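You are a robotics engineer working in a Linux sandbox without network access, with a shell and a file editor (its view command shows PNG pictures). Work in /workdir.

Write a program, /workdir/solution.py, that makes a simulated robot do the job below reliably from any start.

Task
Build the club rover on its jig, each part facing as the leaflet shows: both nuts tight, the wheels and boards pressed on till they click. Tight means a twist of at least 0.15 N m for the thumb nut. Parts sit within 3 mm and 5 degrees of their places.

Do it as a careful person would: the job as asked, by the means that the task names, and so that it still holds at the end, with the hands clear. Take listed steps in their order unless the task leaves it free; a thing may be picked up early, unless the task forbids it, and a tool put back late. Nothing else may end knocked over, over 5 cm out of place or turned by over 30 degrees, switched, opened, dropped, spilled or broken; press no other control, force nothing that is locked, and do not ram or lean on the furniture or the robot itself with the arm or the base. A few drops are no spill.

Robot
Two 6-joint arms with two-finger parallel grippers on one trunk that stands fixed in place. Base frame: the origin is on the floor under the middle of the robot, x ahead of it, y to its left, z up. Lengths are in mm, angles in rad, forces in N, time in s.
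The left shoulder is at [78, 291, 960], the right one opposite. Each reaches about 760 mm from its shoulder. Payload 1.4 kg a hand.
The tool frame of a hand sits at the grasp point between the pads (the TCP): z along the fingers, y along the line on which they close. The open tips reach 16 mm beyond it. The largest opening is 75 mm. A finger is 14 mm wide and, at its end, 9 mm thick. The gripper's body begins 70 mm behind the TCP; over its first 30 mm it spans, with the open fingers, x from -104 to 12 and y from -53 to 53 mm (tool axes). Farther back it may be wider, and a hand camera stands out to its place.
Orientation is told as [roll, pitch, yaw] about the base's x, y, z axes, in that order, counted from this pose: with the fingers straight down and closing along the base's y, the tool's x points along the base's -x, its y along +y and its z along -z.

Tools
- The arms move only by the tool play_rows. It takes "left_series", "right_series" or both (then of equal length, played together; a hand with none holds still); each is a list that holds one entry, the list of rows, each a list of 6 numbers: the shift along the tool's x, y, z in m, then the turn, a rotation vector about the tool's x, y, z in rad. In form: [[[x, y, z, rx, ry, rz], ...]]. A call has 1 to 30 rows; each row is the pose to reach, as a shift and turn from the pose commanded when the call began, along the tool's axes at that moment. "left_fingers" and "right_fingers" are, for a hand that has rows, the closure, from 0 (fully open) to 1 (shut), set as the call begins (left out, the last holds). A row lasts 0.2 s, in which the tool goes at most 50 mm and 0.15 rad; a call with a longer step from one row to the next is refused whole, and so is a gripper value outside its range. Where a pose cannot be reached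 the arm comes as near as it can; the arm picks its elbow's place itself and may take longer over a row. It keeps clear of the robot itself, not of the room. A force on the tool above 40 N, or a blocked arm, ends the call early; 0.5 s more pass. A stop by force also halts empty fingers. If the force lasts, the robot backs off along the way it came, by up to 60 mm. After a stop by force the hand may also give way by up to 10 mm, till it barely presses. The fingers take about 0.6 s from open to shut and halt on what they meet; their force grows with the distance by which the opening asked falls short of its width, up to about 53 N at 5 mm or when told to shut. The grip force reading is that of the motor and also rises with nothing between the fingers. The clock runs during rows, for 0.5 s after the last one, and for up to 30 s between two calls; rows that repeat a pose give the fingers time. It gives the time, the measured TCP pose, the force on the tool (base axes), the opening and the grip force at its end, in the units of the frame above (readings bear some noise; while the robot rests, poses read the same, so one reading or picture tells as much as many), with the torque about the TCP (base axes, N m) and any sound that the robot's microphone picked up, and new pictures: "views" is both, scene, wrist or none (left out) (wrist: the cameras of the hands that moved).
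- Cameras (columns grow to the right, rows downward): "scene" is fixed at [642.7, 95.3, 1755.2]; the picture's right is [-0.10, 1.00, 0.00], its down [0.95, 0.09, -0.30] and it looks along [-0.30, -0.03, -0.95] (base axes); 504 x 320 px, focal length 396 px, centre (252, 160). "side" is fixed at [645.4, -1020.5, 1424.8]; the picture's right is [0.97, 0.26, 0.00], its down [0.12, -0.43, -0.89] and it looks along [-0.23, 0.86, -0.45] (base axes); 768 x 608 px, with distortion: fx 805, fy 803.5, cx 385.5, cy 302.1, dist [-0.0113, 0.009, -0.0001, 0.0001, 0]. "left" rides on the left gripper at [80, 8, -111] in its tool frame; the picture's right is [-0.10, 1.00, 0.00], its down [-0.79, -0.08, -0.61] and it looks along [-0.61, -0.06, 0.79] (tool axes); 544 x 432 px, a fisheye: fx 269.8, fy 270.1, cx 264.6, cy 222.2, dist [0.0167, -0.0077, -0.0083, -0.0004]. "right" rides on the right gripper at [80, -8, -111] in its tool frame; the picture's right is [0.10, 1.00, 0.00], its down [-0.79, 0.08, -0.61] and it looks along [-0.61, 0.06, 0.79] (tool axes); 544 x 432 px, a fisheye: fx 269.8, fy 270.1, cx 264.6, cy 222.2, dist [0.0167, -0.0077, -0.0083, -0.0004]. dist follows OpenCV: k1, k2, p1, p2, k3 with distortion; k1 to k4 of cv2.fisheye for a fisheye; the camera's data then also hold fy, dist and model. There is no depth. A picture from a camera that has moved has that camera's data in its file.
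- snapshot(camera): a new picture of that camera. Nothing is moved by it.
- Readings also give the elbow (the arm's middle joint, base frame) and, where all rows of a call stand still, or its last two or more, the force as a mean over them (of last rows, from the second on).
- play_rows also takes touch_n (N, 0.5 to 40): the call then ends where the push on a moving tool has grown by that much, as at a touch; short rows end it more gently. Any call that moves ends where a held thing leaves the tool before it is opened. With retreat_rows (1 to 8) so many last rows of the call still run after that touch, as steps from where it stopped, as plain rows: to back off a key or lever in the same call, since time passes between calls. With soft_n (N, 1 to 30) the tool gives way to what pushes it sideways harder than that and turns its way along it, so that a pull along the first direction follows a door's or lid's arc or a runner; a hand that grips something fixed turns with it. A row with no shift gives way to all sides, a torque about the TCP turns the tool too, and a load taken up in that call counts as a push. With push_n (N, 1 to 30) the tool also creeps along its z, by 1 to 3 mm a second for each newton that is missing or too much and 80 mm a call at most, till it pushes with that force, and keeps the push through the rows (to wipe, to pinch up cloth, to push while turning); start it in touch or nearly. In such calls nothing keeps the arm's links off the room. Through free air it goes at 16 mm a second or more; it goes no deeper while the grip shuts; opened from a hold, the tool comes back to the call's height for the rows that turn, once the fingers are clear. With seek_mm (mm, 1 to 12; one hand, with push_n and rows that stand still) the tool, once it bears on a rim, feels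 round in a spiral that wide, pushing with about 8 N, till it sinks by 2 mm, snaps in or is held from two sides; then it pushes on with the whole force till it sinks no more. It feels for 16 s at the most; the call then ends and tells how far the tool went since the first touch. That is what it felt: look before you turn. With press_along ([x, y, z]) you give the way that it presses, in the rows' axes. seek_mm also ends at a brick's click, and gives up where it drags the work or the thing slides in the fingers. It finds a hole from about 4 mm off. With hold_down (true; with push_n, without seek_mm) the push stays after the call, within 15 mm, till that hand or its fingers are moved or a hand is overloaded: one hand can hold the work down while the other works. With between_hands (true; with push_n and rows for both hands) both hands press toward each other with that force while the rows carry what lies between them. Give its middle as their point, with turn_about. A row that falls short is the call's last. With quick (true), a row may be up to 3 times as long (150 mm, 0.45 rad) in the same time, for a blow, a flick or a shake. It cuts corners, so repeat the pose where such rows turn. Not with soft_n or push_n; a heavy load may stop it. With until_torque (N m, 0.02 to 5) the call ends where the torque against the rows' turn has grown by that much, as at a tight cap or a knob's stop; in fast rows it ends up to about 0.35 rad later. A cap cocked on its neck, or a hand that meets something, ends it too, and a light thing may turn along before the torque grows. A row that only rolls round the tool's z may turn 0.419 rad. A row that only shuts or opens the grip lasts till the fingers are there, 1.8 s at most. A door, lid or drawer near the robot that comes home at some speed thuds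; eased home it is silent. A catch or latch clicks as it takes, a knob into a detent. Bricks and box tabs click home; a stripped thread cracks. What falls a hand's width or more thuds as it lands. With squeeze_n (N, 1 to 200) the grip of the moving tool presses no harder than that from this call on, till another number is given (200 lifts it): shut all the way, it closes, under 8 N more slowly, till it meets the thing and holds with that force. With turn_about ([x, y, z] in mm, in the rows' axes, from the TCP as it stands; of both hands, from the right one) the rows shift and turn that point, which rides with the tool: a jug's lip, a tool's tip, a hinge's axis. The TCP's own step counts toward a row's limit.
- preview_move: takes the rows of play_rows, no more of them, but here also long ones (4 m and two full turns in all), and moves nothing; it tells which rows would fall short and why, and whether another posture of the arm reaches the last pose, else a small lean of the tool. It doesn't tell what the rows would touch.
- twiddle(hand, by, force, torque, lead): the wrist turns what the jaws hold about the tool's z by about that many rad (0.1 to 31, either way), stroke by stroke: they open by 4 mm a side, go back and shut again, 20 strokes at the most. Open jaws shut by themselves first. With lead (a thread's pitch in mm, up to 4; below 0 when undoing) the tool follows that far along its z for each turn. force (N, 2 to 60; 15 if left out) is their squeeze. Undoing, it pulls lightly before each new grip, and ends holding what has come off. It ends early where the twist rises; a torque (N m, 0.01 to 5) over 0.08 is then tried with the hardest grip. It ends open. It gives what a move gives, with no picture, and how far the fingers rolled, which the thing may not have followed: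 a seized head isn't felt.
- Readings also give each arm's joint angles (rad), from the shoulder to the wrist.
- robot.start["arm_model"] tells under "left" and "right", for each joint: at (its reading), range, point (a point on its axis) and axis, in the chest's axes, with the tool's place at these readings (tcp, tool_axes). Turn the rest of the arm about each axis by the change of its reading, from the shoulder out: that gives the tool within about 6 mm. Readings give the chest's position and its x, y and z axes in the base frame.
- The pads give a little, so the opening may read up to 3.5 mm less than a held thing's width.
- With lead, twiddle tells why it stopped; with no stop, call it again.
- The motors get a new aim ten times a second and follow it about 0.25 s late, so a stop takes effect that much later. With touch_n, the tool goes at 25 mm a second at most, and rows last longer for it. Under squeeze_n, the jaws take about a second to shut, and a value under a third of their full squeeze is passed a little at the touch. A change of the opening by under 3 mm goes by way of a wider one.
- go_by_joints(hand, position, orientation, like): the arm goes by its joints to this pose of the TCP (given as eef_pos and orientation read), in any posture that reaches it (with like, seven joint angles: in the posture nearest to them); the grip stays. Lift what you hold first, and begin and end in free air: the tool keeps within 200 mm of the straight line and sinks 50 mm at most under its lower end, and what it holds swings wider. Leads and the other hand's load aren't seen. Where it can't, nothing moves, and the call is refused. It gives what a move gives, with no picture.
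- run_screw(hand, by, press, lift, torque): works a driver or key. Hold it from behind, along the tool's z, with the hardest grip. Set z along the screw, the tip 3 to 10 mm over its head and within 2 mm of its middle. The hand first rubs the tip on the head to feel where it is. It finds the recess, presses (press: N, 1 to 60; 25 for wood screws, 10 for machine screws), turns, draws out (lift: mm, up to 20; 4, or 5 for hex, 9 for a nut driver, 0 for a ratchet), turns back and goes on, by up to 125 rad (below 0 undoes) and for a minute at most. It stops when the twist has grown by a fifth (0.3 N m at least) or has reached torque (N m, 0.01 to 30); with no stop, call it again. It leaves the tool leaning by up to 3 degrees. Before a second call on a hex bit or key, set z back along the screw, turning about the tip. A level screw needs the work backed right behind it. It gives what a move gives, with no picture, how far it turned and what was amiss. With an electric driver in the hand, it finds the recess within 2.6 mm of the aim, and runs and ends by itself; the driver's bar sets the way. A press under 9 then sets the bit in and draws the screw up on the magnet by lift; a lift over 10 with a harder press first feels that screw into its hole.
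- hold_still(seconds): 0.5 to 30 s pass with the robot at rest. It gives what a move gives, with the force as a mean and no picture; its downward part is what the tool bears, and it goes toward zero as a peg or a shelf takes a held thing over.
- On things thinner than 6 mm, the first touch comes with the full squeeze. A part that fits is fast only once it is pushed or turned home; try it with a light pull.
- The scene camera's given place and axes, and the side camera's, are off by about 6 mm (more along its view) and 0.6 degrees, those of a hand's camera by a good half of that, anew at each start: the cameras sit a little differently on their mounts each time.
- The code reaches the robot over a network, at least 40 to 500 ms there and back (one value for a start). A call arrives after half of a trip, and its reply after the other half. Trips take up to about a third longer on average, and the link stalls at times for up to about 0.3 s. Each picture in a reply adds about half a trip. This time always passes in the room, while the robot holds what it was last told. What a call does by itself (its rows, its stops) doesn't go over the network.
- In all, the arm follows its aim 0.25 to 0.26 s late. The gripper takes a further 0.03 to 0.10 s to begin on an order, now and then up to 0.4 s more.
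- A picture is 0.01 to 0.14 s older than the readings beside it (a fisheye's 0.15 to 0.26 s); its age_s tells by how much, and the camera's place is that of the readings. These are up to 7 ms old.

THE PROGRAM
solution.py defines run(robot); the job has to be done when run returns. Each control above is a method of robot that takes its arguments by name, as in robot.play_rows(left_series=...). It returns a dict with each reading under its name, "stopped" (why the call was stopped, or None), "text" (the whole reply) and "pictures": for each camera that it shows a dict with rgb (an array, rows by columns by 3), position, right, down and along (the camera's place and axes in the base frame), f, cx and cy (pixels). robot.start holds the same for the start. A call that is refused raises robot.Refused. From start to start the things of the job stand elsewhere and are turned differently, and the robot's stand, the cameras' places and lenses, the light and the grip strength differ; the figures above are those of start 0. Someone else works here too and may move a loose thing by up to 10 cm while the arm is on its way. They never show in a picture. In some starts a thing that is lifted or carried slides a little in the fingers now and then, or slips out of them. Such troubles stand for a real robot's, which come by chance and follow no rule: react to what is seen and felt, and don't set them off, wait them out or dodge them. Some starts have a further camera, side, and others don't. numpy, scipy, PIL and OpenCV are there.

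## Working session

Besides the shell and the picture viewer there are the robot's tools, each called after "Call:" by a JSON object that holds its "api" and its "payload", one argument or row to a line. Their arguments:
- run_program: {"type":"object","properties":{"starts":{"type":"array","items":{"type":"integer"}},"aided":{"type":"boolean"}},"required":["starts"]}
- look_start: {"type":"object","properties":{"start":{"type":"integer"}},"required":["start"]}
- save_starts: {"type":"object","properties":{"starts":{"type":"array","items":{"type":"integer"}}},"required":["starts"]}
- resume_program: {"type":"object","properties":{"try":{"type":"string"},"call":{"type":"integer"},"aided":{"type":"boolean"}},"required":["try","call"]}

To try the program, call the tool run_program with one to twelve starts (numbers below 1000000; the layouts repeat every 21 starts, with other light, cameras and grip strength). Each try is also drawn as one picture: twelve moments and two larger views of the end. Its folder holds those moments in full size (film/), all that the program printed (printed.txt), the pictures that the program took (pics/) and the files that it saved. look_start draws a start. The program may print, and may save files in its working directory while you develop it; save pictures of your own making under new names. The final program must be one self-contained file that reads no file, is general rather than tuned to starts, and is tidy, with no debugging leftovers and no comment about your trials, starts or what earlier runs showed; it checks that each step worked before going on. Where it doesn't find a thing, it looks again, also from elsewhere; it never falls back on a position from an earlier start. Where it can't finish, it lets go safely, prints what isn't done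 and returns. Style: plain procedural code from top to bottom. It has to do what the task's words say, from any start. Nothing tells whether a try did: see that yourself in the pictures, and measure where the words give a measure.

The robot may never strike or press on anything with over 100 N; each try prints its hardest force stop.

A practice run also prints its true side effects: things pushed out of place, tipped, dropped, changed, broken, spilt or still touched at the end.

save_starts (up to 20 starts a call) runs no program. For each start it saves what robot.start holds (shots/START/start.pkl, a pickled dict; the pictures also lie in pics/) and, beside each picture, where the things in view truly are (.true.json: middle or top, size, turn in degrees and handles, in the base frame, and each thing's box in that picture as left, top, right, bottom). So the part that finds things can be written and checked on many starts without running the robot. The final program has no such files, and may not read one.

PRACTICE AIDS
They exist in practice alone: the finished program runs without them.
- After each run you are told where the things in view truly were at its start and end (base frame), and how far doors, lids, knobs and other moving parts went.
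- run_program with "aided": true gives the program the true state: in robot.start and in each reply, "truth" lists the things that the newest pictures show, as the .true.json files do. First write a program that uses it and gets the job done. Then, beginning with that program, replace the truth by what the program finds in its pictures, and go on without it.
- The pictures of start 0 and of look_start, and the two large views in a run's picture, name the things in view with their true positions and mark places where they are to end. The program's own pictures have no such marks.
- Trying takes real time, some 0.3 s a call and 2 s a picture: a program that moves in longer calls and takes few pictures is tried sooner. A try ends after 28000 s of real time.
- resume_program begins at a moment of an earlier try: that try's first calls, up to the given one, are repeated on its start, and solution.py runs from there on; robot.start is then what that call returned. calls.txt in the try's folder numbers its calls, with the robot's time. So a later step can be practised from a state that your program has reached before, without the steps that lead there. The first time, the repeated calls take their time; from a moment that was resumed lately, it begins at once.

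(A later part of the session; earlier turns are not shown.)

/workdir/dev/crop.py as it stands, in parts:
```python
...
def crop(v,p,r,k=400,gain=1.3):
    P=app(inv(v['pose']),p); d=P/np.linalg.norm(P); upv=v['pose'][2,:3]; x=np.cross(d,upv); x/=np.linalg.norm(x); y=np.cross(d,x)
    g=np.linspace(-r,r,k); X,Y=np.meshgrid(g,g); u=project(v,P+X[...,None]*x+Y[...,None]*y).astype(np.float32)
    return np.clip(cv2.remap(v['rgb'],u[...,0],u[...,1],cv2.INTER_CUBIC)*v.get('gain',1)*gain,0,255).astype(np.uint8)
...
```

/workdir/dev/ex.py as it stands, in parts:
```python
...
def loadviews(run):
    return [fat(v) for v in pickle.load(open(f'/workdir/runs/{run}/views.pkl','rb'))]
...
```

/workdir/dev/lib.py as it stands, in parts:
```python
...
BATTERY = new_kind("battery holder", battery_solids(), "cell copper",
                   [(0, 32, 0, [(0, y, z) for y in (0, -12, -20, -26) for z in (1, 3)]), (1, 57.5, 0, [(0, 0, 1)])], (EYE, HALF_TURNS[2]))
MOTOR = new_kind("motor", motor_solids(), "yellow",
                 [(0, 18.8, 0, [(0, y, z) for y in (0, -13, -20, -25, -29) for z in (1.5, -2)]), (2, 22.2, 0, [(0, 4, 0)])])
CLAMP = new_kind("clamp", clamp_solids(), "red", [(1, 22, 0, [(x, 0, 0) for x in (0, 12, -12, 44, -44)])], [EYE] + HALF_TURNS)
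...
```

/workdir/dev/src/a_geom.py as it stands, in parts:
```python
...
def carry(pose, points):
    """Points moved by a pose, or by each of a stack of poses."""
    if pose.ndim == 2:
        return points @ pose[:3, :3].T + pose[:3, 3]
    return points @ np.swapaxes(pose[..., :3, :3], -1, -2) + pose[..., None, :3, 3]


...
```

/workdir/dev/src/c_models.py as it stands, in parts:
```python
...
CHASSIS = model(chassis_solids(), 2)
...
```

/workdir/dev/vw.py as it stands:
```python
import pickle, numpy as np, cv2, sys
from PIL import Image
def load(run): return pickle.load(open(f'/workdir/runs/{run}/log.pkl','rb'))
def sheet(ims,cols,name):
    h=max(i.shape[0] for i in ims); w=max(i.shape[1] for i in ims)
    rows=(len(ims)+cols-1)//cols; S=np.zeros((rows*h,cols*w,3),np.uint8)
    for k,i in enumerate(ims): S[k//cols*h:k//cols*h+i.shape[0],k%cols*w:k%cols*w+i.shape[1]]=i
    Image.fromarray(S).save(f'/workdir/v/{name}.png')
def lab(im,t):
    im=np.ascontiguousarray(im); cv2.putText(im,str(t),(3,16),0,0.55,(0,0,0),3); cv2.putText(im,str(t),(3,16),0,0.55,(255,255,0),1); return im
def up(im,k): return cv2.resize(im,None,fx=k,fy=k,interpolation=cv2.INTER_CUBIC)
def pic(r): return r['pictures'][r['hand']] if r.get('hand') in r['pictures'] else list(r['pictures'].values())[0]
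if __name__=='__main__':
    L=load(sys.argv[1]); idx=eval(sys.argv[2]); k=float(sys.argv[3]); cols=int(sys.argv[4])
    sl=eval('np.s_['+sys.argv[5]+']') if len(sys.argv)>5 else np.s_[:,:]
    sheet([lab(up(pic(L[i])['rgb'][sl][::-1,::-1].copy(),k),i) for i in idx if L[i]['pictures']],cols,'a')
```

```bash
cd /workdir; ls runs/055_start353 runs/055_start353/film; ls runs/055_start353/pics | sed -n 1,120p | tr '\n' ' '; cat dev/dv.py; cat dev/ex.py; cat dev/full.py
```

```text
runs/055_start353:
calls.txt
ck_0.pkl
ck_1.pkl
ck_10.pkl
ck_11.pkl
ck_2.pkl
ck_3.pkl
ck_4.pkl
ck_5.pkl
ck_6.pkl
ck_7.pkl
ck_8.pkl
ck_9.pkl
ck_E.pkl
film
film.png
log.txt
pics
printed.txt
solution.py
trace.pkl
views.pkl

runs/055_start353/film:
00_0s.png
01_60s.png
02_132s.png
03_210s.png
04_328s.png
05_450s.png
06_720s.png
07_937s.png
08_1157s.png
09_1433s.png
10_1693s.png
11_2001s.png
000_left.json 000_left.png 000_right.json 000_right.png 000_scene.json 000_scene.png 000_side.json 000_side.png 008_left.json 008_left.png 010_left.json 010_left.png 013_left.json 013_left.png 015_left.json 015_left.png 018_left.json 018_left.png 020_left.json 020_left.png 023_left.json 023_left.png 025_left.json 025_left.png 028_right.json 028_right.png 031_right.json 031_right.png 033_right.json 033_right.png 037_right.json 037_right.png 040_right.json 040_right.png 043_left.json 043_left.png 052_left.json 052_left.png 054_right.json 054_right.png 067_left.json 067_left.png 069_right.json 069_right.png 071_left.json 071_left.png 080_left.json 080_left.png 082_right.json 082_right.png 092_left.json 092_left.png 094_right.json 094_right.png 098_left.json 098_left.png 107_left.json 107_left.png 115_left.json 115_left.png 119_right.json 119_right.png 121_right.json 121_right.png 129_right.json 129_right.png 131_left.json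 131_left.png 144_right.json 144_right.png 145_left.json 145_left.png 149_right.json 149_right.png 157_right.json 157_right.png 160_left.json 160_left.png 174_right.json 174_right.png 175_left.json 175_left.png 189_right.json 189_right.png 190_left.json 190_left.png 205_right.json 205_right.png 206_left.json 206_left.png 218_right.json 218_right.png 219_left.json 219_left.png 234_right.json 234_right.png 235_left.json 235_left.png 246_right.json 246_right.png 247_left.json 247_left.png 262_right.json 262_right.png 263_left.json 263_left.png 280_right.json 280_right.png 288_right.json 288_right.png 290_right.json 290_right.png 292_right.json 292_right.png 297_right.json 297_right.png 300_right.json 300_right.png 307_right.json 307_right.png # dev helpers on top of lib
from lib import *
import pickle, sys
from vw import sheet, lab, up, load
from tab import things, frame
np.set_printoptions(precision=2,suppress=True,linewidth=170)
def board(s):
    o,a,R=frame(things(s%21)); a=np.round(a/(np.pi/4))*np.pi/4
    return shift(np.round(o))@turn(2,a)
def truth(s,name):
    B=board(s); out=[]
    for t in things(s):
        if t['name']==name: out.append((carry(inverse(B),np.array(t['centre'],float)),np.radians(t['yaw'])-np.arctan2(B[1,0],B[0,0]),t['tilt']))
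    return sorted(out,key=lambda o:o[0][0])
def crop(v,p,r,k=400,scene=(),only=None,gain=1.15):
    P=carry(inverse(v.pose),np.asarray(p,float)); D=norm(P); d=P/D; x=unit(np.cross(d,v.pose[2,:3])); y=np.cross(d,x)
    g=np.linspace(-r,r,k); X,Y=np.meshgrid(g,g); u=project(v,P+X[...,None]*x+Y[...,None]*y).astype(np.float32)
    im=np.clip(cv2.remap(v.rgb,u,None,cv2.INTER_CUBIC)*v.gain*gain,0,255).astype(np.uint8); scene=list(scene)
    for j,(S,T) in enumerate(scene):
        if only is not None and j not in only: continue
        R=rays(v,outline(v,S,T,scene[:j]+scene[j+1:]+v.near)[1]); R=R[R@d>.2]; R=R*(D/(R@d))[:,None]
        for a,b in zip(R@x,R@y): cv2.circle(im,(int((a+r)/(2*r)*(k-1)*8),int((b+r)/(2*r)*(k-1)*8)),7,(255,0,255),-1,cv2.LINE_AA,3)
    return im
def full(v,scene=(),k=1,only=None):
    im=np.clip(v.rgb*v.gain,0,255).astype(np.uint8); im=up(im,k); scene=list(scene)
    for j,(S,T) in enumerate(scene):
        if only is not None and j not in only: continue
        for u in outline(v,S,T,scene[:j]+scene[j+1:]+v.near)[1]: cv2.circle(im,tuple(np.round(((u+.5)*k-.5)*8).astype(int)),5,(255,0,255),-1,cv2.LINE_AA,3)
    return im[::-1,::-1].copy() if v.fisheye else im
def refine(build,par,free,obs,reaches=(4,3,2,2),spread=(3,3,3,.03,.03,.03),step=1.5,psig=2.):
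    """obs: Record(view,T,g,others)"""
    par=dict(par); p0=np.array([par[k] for k in free]); h=np.array([.1,.1,.1,.001,.001,.001]); steps=[from_step(e) for e in np.diag(h)]
    groups=sorted({o.g for o in obs}); nf=len(free); B=lambda p:build(Record(**p))
    for reach in reaches:
        S=model(B(par),step); seen=[edge_candidates(o.view,S,o.T,o.others,reach) for o in obs]
        dS=[(model(B({**par,k:par[k]+.05}),step,S.counts).points-S.points)/.05 for k in free]; pts=S.points.copy()
        for sigma in np.geomspace(reach*0.6,0.5,5):
            N=nf+6*len(groups); H=np.diag(np.r_[np.full(nf,1/psig**2),np.tile(1/np.array(spread)**2,len(groups))]); b=np.zeros(N); b[:nf]=(p0-[par[k] for k in free])/psig**2; rs=[];ws=[]
            for o,(i,u,n,pos,power) in zip(obs,seen):
                v=o.view; A=inverse(v.pose)@o.T; X=pts[i]; u0=project(v,carry(A,X)); g=groups.index(o.g)
                J=np.stack([((project(v,carry(A,X+d[i]*.05))-u0)*n).sum(1)/.05 for d in dS]+[((project(v,carry(A@e,X))-u0)*n).sum(1)/hh for e,hh in zip(steps,h)],1)
                r,w=pull_of_edges(((u0-u)*n).sum(1),pos,power,sigma); rs.append(r);ws.append(w); w=w/sigma**2; ix=np.r_[np.arange(nf),nf+6*g+np.arange(6)]
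                H[np.ix_(ix,ix)]+=J.T@(J*w[:,None]); b[ix]+=J.T@(w*r)
            x=np.linalg.solve(H,b)
            for k,d,e in zip(free,dS,x): par[k]+=e; pts+=d*e
            for o in obs: g=groups.index(o.g); o.T=o.T@from_step(x[nf+6*g:nf+6*g+6])
    sd=np.sqrt(np.diag(np.linalg.inv(H))); rs,ws=np.concatenate(rs),np.concatenate(ws)
    print('rms',np.sqrt((ws*rs**2).sum()/ws.sum()).round(2),'inl',ws.mean().round(2),', '.join(f'{k}={par[k]:.1f}'+(f'(±{s:.1f})' if s>.25 else '') for k,s in zip(free,sd)))
    return par
def colours(obs,S):
    acc={}; names=list(PAINTS)
    for o in obs:
        v=o.view; c=project(v,carry(inverse(v.pose)@o.T,S.corners)); lo,hi=np.maximum(c.min(0),0).astype(int),np.minimum(c.max(0),[543,431]).astype(int)
        if (hi<=lo+2).any(): continue
        U=np.stack(np.meshgrid(np.arange(lo[0],hi[0]),np.arange(lo[1],hi[1])),-1)
        _,paint,thing,_=cast([(S,o.T)]+o.others+v.near,v.pose,rays(v,U.reshape(-1,2))); paint=np.where((thing==0)&in_picture(v,U.reshape(-1,2)),paint,-1).reshape(U.shape[:2]).astype(np.float32)
        ok=(cv2.erode(paint,np.ones((3,3)))==cv2.dilate(paint,np.ones((3,3))))
        for p in np.unique(paint[ok]):
            if p>=0: acc.setdefault(names[int(p)],[]).append(v.image[lo[1]:hi[1],lo[0]:hi[0]][ok&(paint==p)])
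    for k,a in acc.items():
        a=np.concatenate(a); t=tone(a); print(k,len(a),np.median(a,0).round().astype(int),'sd',(1.48*np.median(abs(t-np.median(t,0)),0)).round(1),end='; ')
    print()
def oldviews():
    V=pickle.load(open('/workdir/dev/V.pkl','rb')); out={}
    for run,vs in V.items():
        for (i,h),p in vs.items():
            v=new_view(p,shift(0,0,-1)@p['pose']); set_gain(v,p['gain']*[82/80,118/120,1.01]); v.hand=h; v.gap=p['gap']; v.score=p['score']; out[run[:3]+run[9:],i,h[0]]=v
    return out
def newviews(f='V2.pkl'):
    V=pickle.load(open('/workdir/dev/'+f,'rb'))
    for v in V.values(): set_gain(v,v.gain)
    return {k:v for k,v in V.items() if v.sure}
# experiment helpers: truth-aided starts and logging
from dv import *
import lib, time
class Spy:
    def __init__(s,r): s.r=r; s.start=r.start; s.Refused=r.Refused; s.last=r.start; s.n=0; s.loud=True
    def __getattr__(s,name):
        def f(**k):
            rep=getattr(s.r,name)(**k); s.n+=1
            if name!='snapshot':
                s.last=rep
                extra=[l for l in rep['text'].split('\n') if l and not l.startswith(('left_','right_','chest','time','stops so far','left joints','right joints','truth'))]
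                if extra and s.loud: print(' >>',s.n,[e[:150] for e in extra],end=' ')
            return rep
        return f
VIEWS=[]
_hv=lib.hand_view
def hv(job,arm,p):
    v=_hv(job,arm,p); v.tool=actual(job,arm); v.gap=arm.gap; v.q=arm.q; v.call=job.robot.n; v.ogap=job.arms[OTHER[arm.hand]].gap; v.chassis=job.chassis; v.parts=[(p.name,p.pose) for p in job.parts]; VIEWS.append(v); return v
lib.hand_view=hv
def slim(v):
    return Record(**{**vars(v),'image':None,'rgb':cv2.imencode('.jpg',v.rgb,[cv2.IMWRITE_JPEG_QUALITY,97,cv2.IMWRITE_JPEG_SAMPLING_FACTOR,cv2.IMWRITE_JPEG_SAMPLING_FACTOR_444])[1],'near':[],'nearp':[T for _,T in v.near],'ogap':getattr(v,'ogap',75)})
def fat(v):
    if v.rgb.ndim<3:
        v.rgb=cv2.imdecode(v.rgb,1); P=v.nearp
        v.near=list(zip([gripper(v.gap),gripper(v.ogap),ROBOT_PLATE],P[::2] if len(P) in(2,5) else P))
    set_gain(v,v.gain); return v
def save():
    pickle.dump([slim(v) for v in VIEWS],open('views.pkl','wb'))
def loadviews(run):
    return [fat(v) for v in pickle.load(open(f'/workdir/runs/{run}/views.pkl','rb'))]
NAMES={'battery holder':'battery holder','motor':'gear motor','clamp':'motor clamp','thumb nut':'thumb nut','wheel':'drive wheel','controller':'controller board','line sensor':'line sensor','sonar':'sonar module'}
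def rel(T,H):
    d=to_step(inverse(shift(H[:3,3]))@T@inverse(pose_of(H[:3,:3],(0,0,0)))); return np.r_[d[:3],np.degrees(d[3:])].round(1)
def wrench(job,arm):
    r=job.robot.last; R=job.jig[:3,:3].T; return np.r_[R@np.array(r.get(arm.hand+'_mean force',r[arm.hand+'_wrist_force'])),R@np.array(r[arm.hand+'_wrist_torque'])]
def ckpt(job,name):
    d=dict(leaflet=job.leaflet,jig=job.jig,chassis=job.chassis,setting=job.setting,n=job.robot.n,parts=[{k:[slim(x) for x in v] if k=='views' else v for k,v in vars(p).items() if k in('pose','done','tries','fast','spot','views','plain','origin','turns')} for p in job.parts],
      arms={h:{**vars(a),'held':None if a.held is None else [p is a.held for p in job.parts].index(True)} for h,a in job.arms.items()})
    pickle.dump(d,open(f'ck_{name}.pkl','wb')); print('CKPT',name,job.robot.n,'t',job.robot.last['time_s'])
def restore(robot,run,name):
    d=pickle.load(open(f'/workdir/runs/{run}/ck_{name}.pkl','rb')); job=Record(robot=Spy(robot) if robot else None,heard=[],clicks=sum(p['done'] for p in d['parts'][6:]),jig=d['jig'],chassis=d.get('chassis',EYE),setting=d.get('setting',SETTING),parts=new_parts(),arms={},leaflet=d.get('leaflet',[shift(x,184,0) for x in (-40,40)]))
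    if robot: job.robot.n=d['n']
    for p,e in zip(job.parts,d['parts']): vars(p).update(e); p.views=[fat(v) for v in p.views]
    for h,a in d['arms'].items():
        job.arms[h]=Record(**{'lead':np.zeros(6),**a})
        if a['held'] is not None: job.arms[h].held=job.parts[a['held']]
    return job
def layout(robot):
    T=robot.start['truth']; T=T['things'] if isinstance(T,dict) else T
    c=np.array([t['centre'] for t in T if t['name']=='battery holder'][0])
    return int(np.argmin([norm(c-[t['centre'] for t in things(s) if t['name']=='battery holder'][0]) for s in range(21)]))
def show(T):
    z=T[:3,2]; return f"c{'XYZ'[abs(T[:3,1]).argmax()]} t{np.degrees(np.arccos(-z[2])):.0f}@{np.degrees(np.arctan2(z[1],z[0])):.0f}"
lib.rel,lib.show,lib.wrench=rel,show,wrench
def trial(robot,which,first=None,early=True):
    import traceback
    job=first or start_job(Spy(robot))
    try:
        if first is None: look_round(job); ckpt(job,'0'); early and fetch_early(job); ckpt(job,'E')
        for k in which:
            try: build_in(job,job.parts[k]); press_again(job)
            except Trouble as e: print('GAVE UP',e); recover(job)
            ckpt(job,str(k+1))
        for arm in job.arms.values():
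            with suppress(Trouble): park(job,arm)
    except Exception: traceback.print_exc(file=sys.stdout)
    save(); print('DONE',[(p.name[:8],p.done) for k,p in enumerate(job.parts) if k in which],'t',job.robot.last['time_s'])
    return job
TRACE=[]
_play=lib.play
def play_(job,arm,path,gap=None,**o):
    import inspect
    try: return _play(job,arm,path,gap,**o)
    finally:
        TRACE.append(Record(n=job.robot.n,t=job.robot.last['time_s'],hand=arm.hand,who='<'.join(f.function for f in inspect.stack(0)[1:4]),actual=actual(job,arm),cmd=commanded(job,arm),
            free=true_tool(job,arm,aimed(arm)-arm.lead),gap=arm.gap,w=wrench(job,arm),rows=len(path),q=arm.q,aim=aimed(arm)))
lib.play=play=play_
_save=save
def save():
    _save(); pickle.dump(TRACE,open('trace.pkl','wb'))
AWK={0:[9,10],1:[9],2:[5],3:[10],5:[5,9],6:[4],8:[10],9:[9,10],10:[8],13:[8,10],14:[8],15:[5,7],16:[0],17:[4],18:[8],20:[8,10]}
def fetchx(robot,which,first=None,rounds=4,early=True):
    import traceback
    job=first or start_job(Spy(robot))
    try:
        if first is None: look_round(job); ckpt(job,'0'); early and fetch_early(job); ckpt(job,'E')
        for k in which:
            part=job.parts[k]
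            for n in range(rounds+1):
                try:
                    locate(job,part); print('AT',part.name,part.pose[:3,3].round(),part.pose[2,:3].round(2),'yaw',np.degrees(np.arctan2(part.pose[1,0],part.pose[0,0])).round())
                    ckpt(job,f'{k}_{n}')
                    m=plan_move(job,part)
                    if m is not None and m.final and m.true is None: print('READY',round(m.cost,1)); break
                    if n<rounds: move_part(job,part)
                except Trouble as e:
                    print(e,'; again'); part.tries+=1; recover(job); lose_sight_of(part)
    except Exception: traceback.print_exc(file=sys.stdout)
    save(); print('DONE t',job.robot.last['time_s'])
    return job
import sys; sys.path.insert(0,'/workdir/dev')
from ex import *
import contextlib
lib.TRIES=7
def run(robot):
    with open('log.txt','w') as f, contextlib.redirect_stdout(f): job=trial(robot,range(11))
    print([p.name for p in job.parts if not p.done])
```

```bash
cd /workdir; cat dev/src/h_move.py dev/src/i_find.py
```

```text
# ---------------------------------------------------------------- moving

ARM_BALLS = 11
CLICKS = {"snap": 1, "click": 1, "pop": -1}
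STRETCHED, STRAIGHTEST = 0.62, 0.47
STIFFNESS = np.array([80, 80, 80, 10, 10, 10]) * 1000.0
REST = {"left": np.array([0.9, -0.15, 1.45, 1.25, 0, 0]), "right": np.array([-0.9, -0.15, 1.45, 1.25, 0, 0])}


def take_readings(job, reply):
    for line in reply["text"].splitlines():
        if line.startswith("heard"):
            sounds = [CLICKS[word] for word in line.replace(",", " ").split() if word in CLICKS]
            job.heard, job.clicks = job.heard + sounds, job.clicks + sum(sounds)
    for arm in job.arms.values():
        arm.q = joint_angles(arm.hand, read_pose(reply, arm.hand))[0]
        arm.gap = reply[arm.hand + "_finger_gap"]
        if arm.held is not None:
            arm.held.pose = actual(job, arm) @ arm.grip


def actual(job, arm):
    return true_tool(job, arm, arm.q)


def aimed(arm):
    return joint_angles(arm.hand, arm.aim)[0]


def commanded(job, arm):
    return true_tool(job, arm, aimed(arm))


def bent(q):
    """Joint angles with the elbow no straighter than the arm follows well, and the hand pointing as before."""
    return q + np.maximum(STRAIGHTEST - q[..., 2:3], 0) * (0, -0.49, 1, -0.51, 0, 0)


def play(job, arm, path, gap=None, **options):
    """Plays rows of joint angles, and opens or shuts the fingers to `gap` as they begin. Gives the last reply."""
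    aims = tool_pose(arm.hand, bent(np.array(path)))
    if gap is not None:
        options[arm.hand + "_fingers"] = float(np.clip(1 - gap / 75, 0, 1))
    for first in range(0, len(aims), 30):
        batch = aims[first:first + 30]
        rows = to_step(inverse(arm.aim) @ batch) * (0.001, 0.001, 0.001, 1, 1, 1)
        try:
            reply = job.robot.play_rows(**{arm.hand + "_series": [rows.tolist()]}, **options)
        except job.robot.Refused as refusal:
            raise Trouble(f"a move of the {arm.hand} arm was refused: {refusal}") from refusal
        take_readings(job, reply)
        arm.aim = batch[-1]
        short = [f"{key}: {value}" for key, value in reply.items() if "out of reach" in key]
        if reply["stopped"] or short:
            arm.aim, arm.lost = read_pose(reply, arm.hand), True
        if short or (reply["stopped"] and "until_torque" not in options):
            raise Trouble(f"the {arm.hand} arm was stopped: {reply['stopped'] or short[0]}")
    return reply


def regain_aim(job, arm):
    """After a stop the commanded pose is known only roughly: command the present pose anew."""
    if arm.lost:
        aim = tool_pose(arm.hand, np.clip(arm.q, JOINT_LOW + 0.02, JOINT_HIGH - 0.02))
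        angles = Rotation.from_matrix(aim[:3, :3] @ FINGERS_DOWN).as_euler("xyz")
        try:
            take_readings(job, job.robot.go_by_joints(hand=arm.hand, position=aim[:3, 3].tolist(), orientation=angles.tolist()))
            arm.aim, arm.lost = aim, False
        except job.robot.Refused:
            pass


def timed(hand, path, pace):
    """Rows along a finely spaced path of joint angles: `pace` mm a row at most, easing in and out."""
    tools = tool_pose(hand, path)
    far, angle = apart(tools[:-1], tools[1:])
    run = np.r_[0, np.cumsum(np.max([far / pace, angle / min(8, pace / 3), np.abs(np.diff(path[:, 2])) / 0.12], 0) + 1e-9)]
    count = int(run[-1] + 1.6) + (run[-1] > 1.5)
    steps = np.minimum(np.minimum(0.5 * np.arange(1, count + 1), 0.35 * np.arange(count, 0, -1)), 1)
    at = np.cumsum(steps) / steps.sum() * run[-1]
    return np.stack([np.interp(at, run, angles) for angles in path.T], 1)


def between(start, end, count):
    """Poses on the straight way from one to another, both included."""
    step = to_step(inverse(start) @ end)
    poses = np.tile(EYE, (count, 1, 1))
    shares = np.linspace(0, 1, count)[:, None]
    poses[:, :3, :3], poses[:, :3, 3] = Rotation.from_rotvec(shares * step[3:]).as_matrix(), shares * step[:3]
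    return start @ poses


def follow(job, arm, tools, pace=20.0, hold=0, gap=None, **options):
    """Commands the tool along true poses."""
    rows = timed(arm.hand, np.r_[[aimed(arm)], joints_for(job, arm, np.array(tools)[1:])], pace)
    return play(job, arm, np.r_[rows, [rows[-1]] * hold] if hold else rows, gap, **options)


def glide(job, arm, goal, pace=20.0, hold=0, gap=None, **options):
    return follow(job, arm, between(commanded(job, arm), goal, 12), pace, hold, gap, **options)


def stay(job, arm, rows, gap=None, **options):
    return play(job, arm, [aimed(arm)] * rows, gap, **options)


def joints_for(job, arm, tools):
    q, room = solve(job, arm, tools)
    if np.min(room) < 0.002:
        raise Trouble(f"a pose is out of the {arm.hand} arm's reach")
    return bent(q)


def learn_lead(job, arm, q, rate):
    """Learns by how much the command must lead the soft joints. The lead stays small, in case the hand is resting on something."""
    lead = arm.lead + rate * (q - arm.q)
    arm.lead = lead * 16 / max(apart(true_tool(job, arm, q), true_tool(job, arm, q + lead))[0], 16)


def creep(job, arm, goal, rows=4, gap=None):
    """Goes slowly to a pose nearby in free air."""
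    q = joints_for(job, arm, goal)
    rows = max(rows, int(abs(q - aimed(arm))[2] / 0.025))
    play(job, arm, np.linspace(aimed(arm), q + arm.lead, rows + 1)[1:], gap)
    learn_lead(job, arm, q, 0.45)


def hover(job, arm, goal, within, tries, spot=EYE):
    """Creeps until a spot on the tool is truly within so many mm of its goal, along each axis.

    With the elbow nearly straight, the joints' friction alone can read as a force and stop the arm. It then goes on.
    """
    for _ in range(tries):
        try:
            creep(job, arm, goal, int(3 + apart(actual(job, arm), goal)[0] / 8))
        except Trouble:
            if not arm.lost or arm.q[2] > STRETCHED:
                raise
            regain_aim(job, arm)
        if (np.abs((goal @ spot - actual(job, arm) @ spot)[:3, 3]) <= within).all():
            return True
    return False


def arm_spheres(job, arm, q, as_read=False):
    """Middles (one set for each row of q) and radii of spheres that cover an arm, truly or as its readings have it."""
    errors = arm.errors * (not as_read)
    upper, fore, wrist, flange, tool = link_poses(arm.hand, q + joint_errors(q, errors))
    hand = [(x, y, -75, 36) for x in (-80, -45, -10) for y in (-40, 0, 40)] + [(80, 0, -120, 28), (42, 0, -120, 22), (-44, 0, -125, 52)]
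    hand += [(x, side * (arm.gap / 2 + 4), z, r) for side in SIDES for x, z, r in ((0, 9, 8), (-4, -3, 11), (-11, -18, 17), (-26, -36, 28))]
    hand += [(*carry(arm.grip, arm.held.kind.middle), arm.held.kind.radius)] if arm.held is not None else []
    groups = ((upper, [(0, 0, z, 48) for z in (70, 140, 200, 264)]), (fore, [(x, 0, 58, 46) for x in (50, 115, 180, 245)]),
              (wrist, [(0, 0, 74, 48), (-68, 0, 70, 44), (-45, 0, 30, 36)]), (tool, hand))
    middles = np.concatenate([carry(stand_pose(job, arm, errors) @ link, np.array(balls)[:, :3]) for link, balls in groups], -2)
    return middles, np.concatenate([np.array(balls)[:, 3] for _, balls in groups])


def arms_apart(job, arm, q, other_q, balls=None):
    """Least distance from an arm at each row of q to the other arm, or to that one's first few spheres.

    The robot guards itself by its readings, so these must stay apart as well as the true arms.
    """
    gaps = []
    for as_read in (False, True):
        mine, radii = arm_spheres(job, arm, np.atleast_2d(q), as_read)
        theirs, their_radii = arm_spheres(job, job.arms[OTHER[arm.hand]], np.atleast_2d(other_q), as_read)
        gaps.append((norm(mine[:, :, None] - theirs[:, None, :balls]) - radii[:, None] - their_radii[:balls]).min((1, 2)))
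    return np.min(gaps, 0)


def hand_points(arm):
    points = [pad_points(arm.gap)[::4], body_points(arm.gap)]
    return np.concatenate(points + ([carry(arm.grip, arm.held.kind.shape.corners)] if arm.held is not None else []))


def route(job, arm, goal_q):
    """A clear path of joint angles to the goal, or None. Where no plain way is clear, it first leads out of each end's narrows."""
    other, ends_q = job.arms[OTHER[arm.hand]], np.array([aimed(arm), goal_q])
    maps, points, ends = height_map(job, [arm.held, other.held]), hand_points(arm), true_tool(job, arm, ends_q)
    near, low = arms_apart(job, arm, ends_q, other.q), np.minimum(clearance(maps[0], ends, points), 0)
    wrist_low = wrist_room(job, arm, ends_q, maps[1])

    def is_clear(path):
        tools = true_tool(job, arm, path)
        away = np.array([far + 2 * angle for far, angle in (apart(end, tools) for end in ends)])
        clear = np.where(away.min(0) > 45, clearance(maps[2], tools, points) > 12,
                         clearance(maps[0], tools, points) > np.minimum(away.min(0) / 4, 3) + low[away.argmin(0)] - 1)
        clear &= wrist_room(job, arm, path, maps[1]) > np.minimum((away / 5 + wrist_low[:, None] - 13).min(0), 20)
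        return clear & (arms_apart(job, arm, path, other.q) > np.minimum((away / 5 + near[:, None] - 4).min(0), 35))
    random, exits = np.random.default_rng(0), [[q] for q in ends_q]
    for _ in range(5):
        outer = np.array([steps[-1] for steps in exits])
        for rise in (0, 25, 50, 90, 140, None):
            raised, room = solve(job, arm, shift(0, 0, rise or 0) @ true_tool(job, arm, outer))
            raised = np.where(room[:, None] > 0.03, raised, outer - np.eye(6)[1] * (140 if rise is None else rise) / 400)
            tucked = [np.r_[q[0], REST[arm.hand][1:]] for q in raised] if rise is None else []
            stops = exits[0] + [raised[0]] + tucked + [raised[1]] + exits[1][::-1]
            path = np.concatenate([np.linspace(a, b, int(np.abs(a - b).max() / 0.025) + 2) for a, b in zip(stops, stops[1:])])
            if is_clear(path).all():
                return path
        for steps in exits:
            tried = np.clip(steps[-1] + random.normal(0, 0.11, (80, 6)), JOINT_LOW + (0.05, 0.05, 0.35, 0.05, 0.05, 0.05), JOINT_HIGH - 0.05)
            room = np.minimum(clearance(maps[2], true_tool(job, arm, tried), points), arms_apart(job, arm, tried, other.q))
            room = np.minimum(room, 70) - 30 * norm(tried - steps[-1])
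            steps += next(([q] for q in tried[np.argsort(-room)[:25]] if is_clear(np.linspace(steps[-1], q, 12)).all()), [])
    return None


def way_to(job, arm, goal_q):
    """A clear path to these joint angles, or None. The other arm makes way if it must."""
    regain_aim(job, arm)
    other = job.arms[OTHER[arm.hand]]
    path = route(job, arm, goal_q) if arms_apart(job, arm, goal_q, other.q)[0] > 45 or other.held is not None else None
    if path is None and other.held is None and goal_q is not REST[arm.hand] and park(job, other):
        path = route(job, arm, goal_q)
    return path


def travel(job, arm, goal_q, gap=None):
    path = way_to(job, arm, goal_q)
    if path is None:
        raise Trouble(f"the {arm.hand} arm finds no clear way")
    rows = timed(arm.hand, path, 44)
    play(job, arm, np.r_[rows, rows[-1:]], gap)
    arm.lead = 0.6 * (goal_q - arm.q)


def park(job, arm):
    """Takes an arm out of the way. Tells whether it had to move."""
    away = norm(arm.q - REST[arm.hand]) > 0.1
    if away:
        travel(job, arm, REST[arm.hand])
    return away


def travel_to(job, arm, goal, gap=None):
    travel(job, arm, joints_for(job, arm, goal), gap)


def look(job, arm):
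    """A picture from a hand, once the soft arm has come to rest."""
    for _ in range(4):
        time.sleep(0.6)
        picture, before = job.robot.snapshot(camera=arm.hand)["pictures"][arm.hand], actual(job, arm)
        arm.q = joint_angles(arm.hand, camera_pose(picture) @ inverse(arm.mount))[0]
        if apart(before, actual(job, arm))[0] < 4.5:
            break
    if arm.held is not None:
        arm.held.pose = actual(job, arm) @ arm.grip
    view = hand_view(job, arm, picture)
    if arm.held is not None:
        arm.held.pose = actual(job, arm) @ arm.grip
    return view


def look_from(job, arm, q):
    """The picture from these joint angles, or None if the arm can't get there."""
    try:
        travel(job, arm, q)
    except Trouble:
        return None
    return hands_seen_from(job, look(job, arm))


def viewpoints(job, arm, target, distances):
    """Joint angles at which the hand's camera sees a point from clear air, with the lines of sight."""
    choices = np.arange(0, 360, 15), (-20, -5, 10, 25, 40, 55), distances, (0.1, 0.35, 0.58), (-0.3, 0, 0.3)
    headings, tilts, fars, rises, asides = [values.ravel() for values in np.meshgrid(*choices)]
    tools = turn(2, np.radians(headings)) @ turn(1, -np.radians(tilts)) @ pose_of(FINGERS_DOWN, (0, 0, 0))
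    cameras = tools @ mount_pose(arm)
    sights = (cameras @ turn(1, asides) @ turn(0, rises))[:, :3, 2]
    tools[:, :3, 3] = target - sights * fars[:, None] - cameras[:, :3, 3]
    q, room = solve(job, arm, tools)
    on_stand = carry(job.jig @ tools, np.array([(0, 0, 0), (80, 0, -111), (-90, 0, -80)]))[..., 0].min(1) < 205
    good = (room > 0.08) & ~on_stand & (sights[:, 2] < -0.3)
    heights = np.maximum(height_map(job, [arm.held])[2], MAT + 45)
    good[good] = np.minimum(clearance(heights, tools[good], hand_points(arm)), wrist_room(job, arm, q[good], heights)) > 20
    return q[good], sights[good], fars[good]


def force_offset(job, arm, q, point, force):
    """How far the joints' command must lead for the soft joints to press with a force at a point."""
    tool = true_tool(job, arm, q)
    moved = true_tool(job, arm, q + 1e-4 * np.eye(6)) @ inverse(tool)
    return (carry(moved, point[None])[:, 0] - point) @ force / 1e-4 / STIFFNESS


def start_job(robot):
    job = Record(robot=robot, parts=new_parts(), heard=[], clicks=0, chassis=EYE, setting=SETTING,
                 leaflet=[shift(side * 80, 172, 0) for side in SIDES], arms={hand: new_arm(robot.start, hand) for hand in HANDS})
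    job.jig, _ = find_jig(robot.start["pictures"]["scene"])
    return job


# ---------------------------------------------------------------- finding the parts

def surroundings(job, part):
    return [(job.setting, EYE)] + known_parts(job, part)


def hands_seen_from(job, view):
    """The view, with the robot's own stand and other gripper among the things that may hide something."""
    other = job.arms[OTHER[view.hand]]
    view.near = view.near[:1] + [(gripper(other.gap), actual(job, other)), (ROBOT_PLATE, inverse(job.jig))]
    return view


def refit(job, part, pose, views, doubt=(3, 3, 3, 0.08, 0.08, 0.08), reaches=(8, 4, 2)):
    return fit_edges(part.kind.shape, pose, views, surroundings(job, part), doubt, reaches, shift(part.kind.middle))


def refit_widely(job, part, pose, views, far, angle):
    """Fits a part whose pose may be off by about so many mm and rad."""
    random, middle = np.random.default_rng(0), shift(part.kind.middle)
    doubt = np.array([far] * 3 + [angle] * 3)
    best = refit(job, part, pose, views, doubt * 0.7)
    for step in random.normal(0, 0.7, (14 if best.score < 0.5 else 0, 6)) * doubt:
        found = fit_edges(part.kind.shape, pose @ middle @ from_step(step) @ inverse(middle), views, surroundings(job, part),
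                          doubt * 0.7, (8, 4, 2), middle, pose)
        best = found if found.score > 1.03 * best.score else best
    return best


def laid_flat(job, part, pose):
    """The resting pose next to this one if the floor under the part is level, else None."""
    kind = part.kind
    corners = carry(pose, kind.shape.corners)
    floors = corners[:, 2] - clearance(floor_map(job, [part]), pose, kind.shape.corners[:, None])
    low = corners[:, 2] < corners[:, 2].min() + 3
    for rest in kind.rests:
        ups = (rest.pose @ kind.turns)[:, 2, :3]
        up = pose[:3, :3] @ ups[(ups @ pose[2, :3]).argmax()]
        if up[2] > np.cos(np.radians(9)):
            middle = carry(pose, kind.middle)
            flat = shift(middle) @ from_step(np.r_[0, 0, 0, np.cross(up, (0, 0, 1))]) @ shift(-middle) @ pose
            drop = carry(flat, kind.shape.corners)[:, 2].min() - floors[low].max()
            if abs(drop) < 3 and (floors[low] > floors[low].max() - 0.5).mean() > 0.3:
                return shift(0, 0, -drop) @ flat
    return None


def refit_lying(job, part, pose, views, reaches=(6, 3, 2)):
    """Fits a loose part, flat on the floor if it seems to lie so."""
    found = refit(job, part, pose, views, (2, 2, 1, 0.04, 0.04, 0.04), reaches)
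    flat = laid_flat(job, part, found.pose)
    if flat is not None:
        pivot = inverse(flat) @ shift(carry(flat, part.kind.middle))
        lying = fit_edges(part.kind.shape, flat, views, surroundings(job, part), (2, 2, 0.2, 0.001, 0.001, 0.04), (3, 2), pivot)
        if lying.score > 0.88 * found.score:
            return lying
    return found


def refit_held(job, arm, views):
    """Fits the held part, which can hardly move but along the pads. Where it doesn't fit, it may have slid there."""
    def fit(slide):
        grip = from_step(slide) @ arm.grip
        return fit_edges(arm.held.kind.shape, actual(job, arm) @ grip, views, surroundings(job, arm.held),
                         (1.5, 0.6, 1.5, 0.015, 0.06, 0.015), (8, 4, 2), inverse(grip))
    found = fit(np.zeros(6))
    if found.score < 0.4:
        slid = max((fit(np.array([x, 0, z, 0, angle, 0])) for x in (-4, 0, 4) for z in (-1, 4) for angle in (-0.22, 0, 0.22)),
                   key=lambda found: found.score)
        if slid.score > 1.2 * found.score:
            return slid
    return found


def refit_chassis(job, views):
    """The chassis has some play in the jig; the parts that are built in go with it."""
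    found = fit_edges(CHASSIS, job.chassis, views, [(BENCH, EYE)] + known_parts(job), (0.7, 0.7, 0.1, 0.001, 0.001, 0.007), (4, 2), shift(0, 0, DECK))
    if found.score > 0.25:
        for part in job.parts:
            if part.done:
                part.pose = found.pose @ inverse(job.chassis) @ part.pose
        job.chassis = found.pose
        job.setting = model(BENCH.solids + [moved(solid, found.pose) for solid in CHASSIS.solids], 3)
    return found.score
```

```bash
cd /workdir/dev; export OMP_NUM_THREADS=1 OPENBLAS_NUM_THREADS=1; cat > t50.py <<'E'
from ex import *
V=loadviews('055_start353')
ims=[]
for v in V:
    if 135<=v.call<=235:
        P=dict(v.parts)
        sc=[(CLAMP.shape,P['clamp'])]
        ims.append(lab(crop(v,carry(P['clamp'],np.zeros(3)),75,380,sc),f'{v.call} {v.hand}'))
print(len(ims))
sheet(ims[:12],4)
E
python3 t50.py; cat vw.py
```

```text
14
import pickle, numpy as np, cv2, sys
from PIL import Image
def load(run): return pickle.load(open(f'/workdir/runs/{run}/log.pkl','rb'))
def sheet(ims,cols,name):
    h=max(i.shape[0] for i in ims); w=max(i.shape[1] for i in ims)
    rows=(len(ims)+cols-1)//cols; S=np.zeros((rows*h,cols*w,3),np.uint8)
    for k,i in enumerate(ims): S[k//cols*h:k//cols*h+i.shape[0],k%cols*w:k%cols*w+i.shape[1]]=i
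    Image.fromarray(S).save(f'/workdir/v/{name}.png')
def lab(im,t):
    im=np.ascontiguousarray(im); cv2.putText(im,str(t),(3,16),0,0.55,(0,0,0),3); cv2.putText(im,str(t),(3,16),0,0.55,(255,255,0),1); return im
def up(im,k): return cv2.resize(im,None,fx=k,fy=k,interpolation=cv2.INTER_CUBIC)
def pic(r): return r['pictures'][r['hand']] if r.get('hand') in r['pictures'] else list(r['pictures'].values())[0]
if __name__=='__main__':
    L=load(sys.argv[1]); idx=eval(sys.argv[2]); k=float(sys.argv[3]); cols=int(sys.argv[4])
    sl=eval('np.s_['+sys.argv[5]+']') if len(sys.argv)>5 else np.s_[:,:]
    sheet([lab(up(pic(L[i])['rgb'][sl][::-1,::-1].copy(),k),i) for i in idx if L[i]['pictures']],cols,'a')Traceback (most recent call last):
  File "/workdir/dev/t50.py", line 10, in <module>
    sheet(ims[:12],4)
    ~~~~~^^^^^^^^^^^^
TypeError: sheet() missing 1 required positional argument: 'name'
```

```bash
cd /workdir/dev; export OMP_NUM_THREADS=1 OPENBLAS_NUM_THREADS=1; sed -i "s/sheet(ims\[:12\],4)/sheet(ims[:12],4,'a')/" t50.py; python3 t50.py
```

```text
14
```

View /workdir/v/a.png

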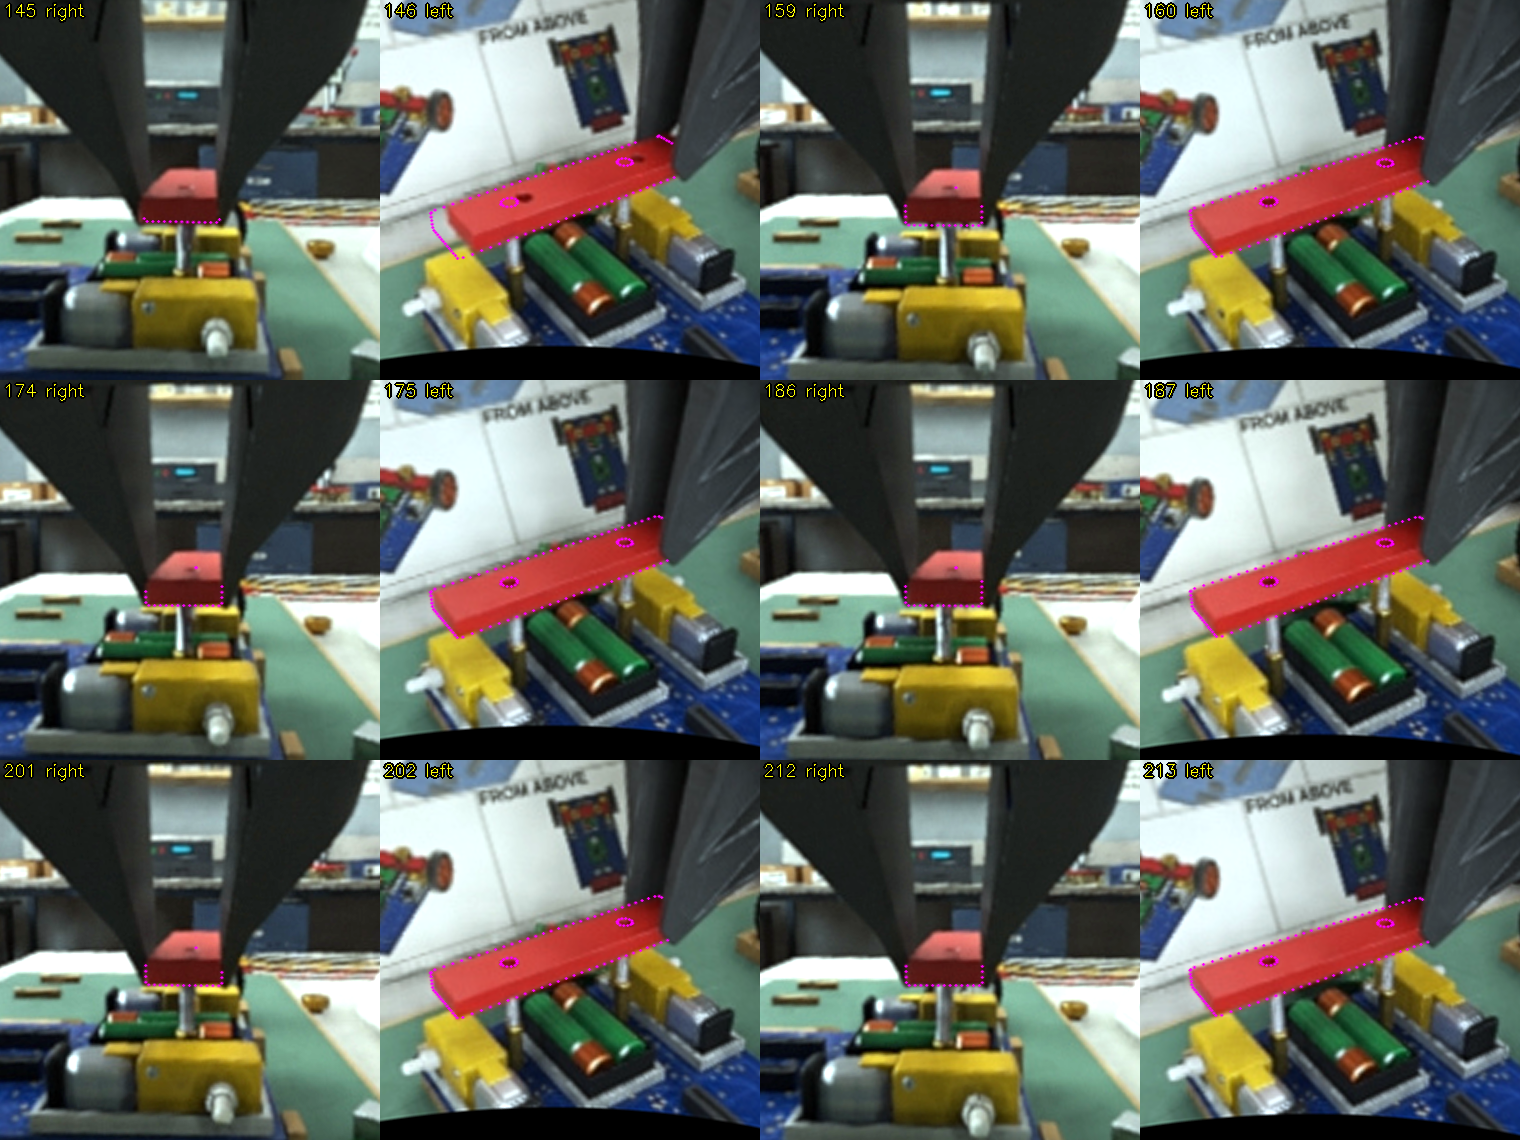

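```bash
cd /workdir/dev; export OMP_NUM_THREADS=1 OPENBLAS_NUM_THREADS=1; cat src/c_models.py src/d_track.py; cat > t50.py <<'E'
from ex import *
V=loadviews('055_start353')
ims=[]
for v in V:
    if 170<=v.call<=205:
        P=dict(v.parts)
        sc=[(CLAMP.shape,P['clamp']),(CHASSIS,v.chassis),(MOTOR.shape,P['left motor']),(MOTOR.shape,P['right motor']),(BATTERY.shape,P['battery holder'])]
        ims.append(lab(crop(v,carry(P['clamp'],np.array([0,0,-12.])),60,700,sc,only=(0,1)),f'{v.call} {v.hand}'))
print(len(ims))
sheet(ims[:4],2,'a')
E
python3 t50.py
```

```text
# ---------------------------------------------------------------- the bench, the chassis and the gripper

TABLE, MAT, DECK = 740.0, 750.0, 773.6
SIDES = (-1, 1)
STUD = (27.3, 56.15)
STUD_TOP, SOCKET_TOP = DECK + 40.3, DECK + 8.4
BATTERY_BAY, MOTOR_BAY = (0.0, 47.75), (46.55, 46.2)
CONTROLLER_SOCKET, SONAR_SOCKET, LINE_SOCKET = (18.16, -20.8), (0.0, -59.1), (0.0, -80.3)


def frame(paint, x, y, z, wall):
    return [box(paint, (x[0], x[0] + wall), y, z), box(paint, (x[1] - wall, x[1]), y, z),
            box(paint, (x[0] + wall, x[1] - wall), (y[0], y[0] + wall), z),
            box(paint, (x[0] + wall, x[1] - wall), (y[1] - wall, y[1]), z)]


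def socket(x, y, width, length):
    return [box("socket", about(x, width), about(y, length), (DECK, SOCKET_TOP)),
            box("slot", about(x, width - 4.9), about(y, length - 4.9), (SOCKET_TOP, SOCKET_TOP + 0.02))]


def chassis_solids():
    walls = (DECK, DECK + 5.5)
    solids = [box("blue", 120, 172, (DECK - 1.8, DECK))]
    solids += frame("white", (-19, 19), about(BATTERY_BAY[1], 64.3), walls, 2.37)
    solids += socket(*SONAR_SOCKET, 15.9, 7.3) + socket(*LINE_SOCKET, 26.05, 7.3)
    for side in SIDES:
        stud = (side * STUD[0], STUD[1])
        solids += frame("white", about(side * MOTOR_BAY[0], 24.9), about(MOTOR_BAY[1], 71.35), walls, 2.37)
        solids += socket(side * CONTROLLER_SOCKET[0], CONTROLLER_SOCKET[1], 7.3, 44.05)
        solids += [rod("stud", 2, stud, (DECK, 7.6), (DECK + 22.4, 7.6), sides=12),
                   rod("steel", 2, stud, (DECK + 22.4, 4.7), (STUD_TOP, 4.7), sides=12)]
    return solids


def bench_solids():
    """The table, both work boards and the wooden blocks that are fixed to the green one."""
    block = 765.5
    solids = [box("table", 1240, (-204.3, 620), (TABLE - 30, TABLE)),
              box("wood", 720, (-164.9, 144.9), (TABLE, MAT - 0.02)), box("mat", 712.5, (-161.1, 141.1), (MAT - 1, MAT)),
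              box("wood", (366.2, 606), (65.9, 486), (TABLE, MAT - 0.02)), box("navy", (370, 602), (69.7, 482), (MAT - 1, MAT)),
              box("paper", (-346.2, -245.5), (-159.3, -144.8), (MAT, MAT + 0.2)),
              box("wood", about(260.4, 89), (-79.6, 99.8), (MAT, block))]
    for x, y, width, length in ((242.2, 61.2, 2.6, 41.3), (278.6, 61.2, 2.6, 41.3), (260.4, -9.5, 10.8, 2.6), (260.4, -71.7, 20.8, 2.6)):
        solids.append(box("slot", about(x, width), about(y, length), (block, block + 0.02)))
    for side in SIDES:
        solids += [box("wood", about(side * 64.85, 7.5), (-49.8, -15.4), (MAT, 772.7)),
                   box("wood", about(side * 47.8, 14.4), (87, 92.3), (MAT, 772.3)),
                   box("wood", about(side * 48.7, 12.3), (-93.5, -88.2), (MAT, 772.7)),
                   box("wood", about(side * 48, 14.8), 172, (MAT, 771.6)),
                   box("wood", about(side * 160.8, 29.4), about(65.5, 58.2), (MAT, 760.2)),
                   box("wood", about(-260.8 + side * 35.1, 7.4), about(-80, 39.4), (MAT, 757.8))]
    return solids


def finger_solids(gap):
    """Both fingers in the tool's frame. Each section: z, x from and to, thickness at both of these."""
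    sections = ((15.5, -4.6, 5.8, 2.7, 2.7), (6.3, -13.6, 6.1, 3.4, 4.3), (-12, -26.8, 6.3, 4, 7.3), (-38.4, -60, 6.3, 4, 18.3))
    solids = []
    for side in SIDES:
        rings = [[(x, side * (gap / 2 + y), z) for x, y in ((back, 0), (front, 0), (front, thick), (back, thin))]
                 for z, back, front, thin, thick in sections]
        solids += [loft("grey", near, far) for near, far in zip(rings, rings[1:])]
    return solids


def gripper(gap):
    bases = [box("grey", (-97, 7), about(side * (gap / 2 + 11), 24), (-62, -38.4)) for side in SIDES]
    return model(finger_solids(gap) + bases + [box("grey", (-104, 12), 130, (-111, -62))], 20)


BENCH = model(bench_solids(), 3)
CHASSIS = model(chassis_solids(), 2)
SETTING = model(BENCH.solids + CHASSIS.solids, 3)


# ---------------------------------------------------------------- fitting a model's edges to pictures

def outline(view, shape, pose, others):
    """The visible edge points with different paints on their sides: indices, pixels, normals and those paints."""
    local = inverse(view.pose) @ pose
    points = carry(local, shape.points)
    pixels, depth = project(view, points), norm(points)
    along = project(view, points + 0.2 * shape.along @ local[:3, :3].T) - pixels
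    index = np.flatnonzero(in_picture(view, pixels) & (points[:, 2] > 10) & (norm(along) * depth > 0.05 * view.focal[0]))
    pixels, normals = pixels[index], unit(along[index, ::-1] * (-1, 1))
    met = cast([(shape, pose)] + others, view.pose, rays(view, np.r_[pixels - 0.4 * normals, pixels + 0.4 * normals]))
    reach, paint, thing, piece = [values.reshape(2, -1) for values in met]
    seen = ((thing == 0) & (piece == shape.owner[index])).any(0) & (paint[0] != paint[1])
    seen &= reach.min(0) > depth[index] * (1 - 3 / view.focal[0])
    return index[seen], pixels[seen], normals[seen], paint[:, seen]


def edge_candidates(view, shape, pose, others, reach):
    """For each outline point, the three best edges of the picture within `reach` pixels across it."""
    index, pixels, normals, paint = outline(view, shape, pose, others + view.near)
    if not len(index):
        return index, pixels, normals, np.zeros((0, 3)), np.zeros((0, 3))
    steps = np.arange(-reach - 2, reach + 2.01, 0.5)
    across, along = pixels[:, None] + steps[:, None] * normals[:, None], normals[:, None, ::-1] * (1, -1)
    colour = sum(sample(view.image, across + side * along) for side in (-1, 0, 1)) / 3
    slope, tones = norm(colour[:, 2:] - colour[:, :-2])[:, 2:-2], tone(colour)
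    first, second = paint[:, :, None]
    change = tones[:, 6:] - tones[:, :-6]
    agrees = np.where((first < 0) | (second < 0), 0.7, (unit(change) * unit(TONES[second] - TONES[first])).sum(-1))
    power = np.clip(agrees, 0, 1) * np.minimum(norm(change) / 1.5, 1)
    power *= np.sqrt(likeness(tones[:, :-6], first) * likeness(tones[:, 6:], second))
    before, here, after = slope[:, :-2], slope[:, 1:-1], slope[:, 2:]
    power = power[:, 1:-1] * ((here > before) & (here >= after) & (here > 2.5))
    offset = steps[4:-4] + 0.25 * (before - after) / np.minimum(before + after - 2 * here, -1e-6)
    best = np.argsort(-power, 1)[:, :3]
    return index, pixels, normals, np.take_along_axis(offset, best, 1), np.take_along_axis(power, best, 1)


def pull_of_edges(at, offsets, power, sigma):
    """How far each outline point should move, and how sure that is."""
    weight = power * np.exp(-0.5 * np.minimum(((offsets - at[:, None]) / sigma) ** 2, 50))
    total = weight.sum(1)
    return (weight * (offsets - at[:, None])).sum(1) / (total + 1e-9), total / (total + 0.15)


def fit_edges(shape, pose, views, others, spread, reaches, pivot=EYE, prior=None):
    """Refines a pose. `spread` is the doubt about the prior, as a step of the frame `pivot` of the model.

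    Gives the pose, the share of the outline that was found, its number of points and the pose's information.
    """
    prior = pose if prior is None else prior
    belief = np.linalg.inv(spread if np.ndim(spread) == 2 else np.diag(np.square(spread, dtype=float)))
    sizes = np.array([0.1, 0.1, 0.1, 0.001, 0.001, 0.001])
    nudges = np.array([EYE] + [pivot @ from_step(step) @ inverse(pivot) for step in np.diag(sizes)])
    for reach in reaches:
        found = [edge_candidates(view, shape, pose, others, reach) for view in views]
        for sigma in np.geomspace(max(0.6 * reach, 0.8), max(0.12 * reach, 0.6), 6):
            information, pull = belief.copy(), -belief @ to_step(inverse(prior @ pivot) @ pose @ pivot)
            sure = count = 0
            for view, (index, pixels, normals, offsets, power) in zip(views, found):
                moved = project(view, carry(inverse(view.pose) @ pose @ nudges, shape.points[index]))
                at = ((moved - pixels) * normals).sum(-1)
                slopes = (at[1:] - at[0]) / sizes[:, None]
                wanted, weight = pull_of_edges(at[0], offsets, power, sigma)
                sure, count = sure + weight.sum(), count + len(weight)
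                weighted = slopes * weight / (1.5 * sigma) ** 2
                information += weighted @ slopes.T
                pull += weighted @ wanted
            pose = pose @ pivot @ from_step(np.linalg.solve(information, pull)) @ inverse(pivot)
    return Record(pose=from_step(to_step(pose)), score=sure / max(count, 1), count=count, information=information)
6
```

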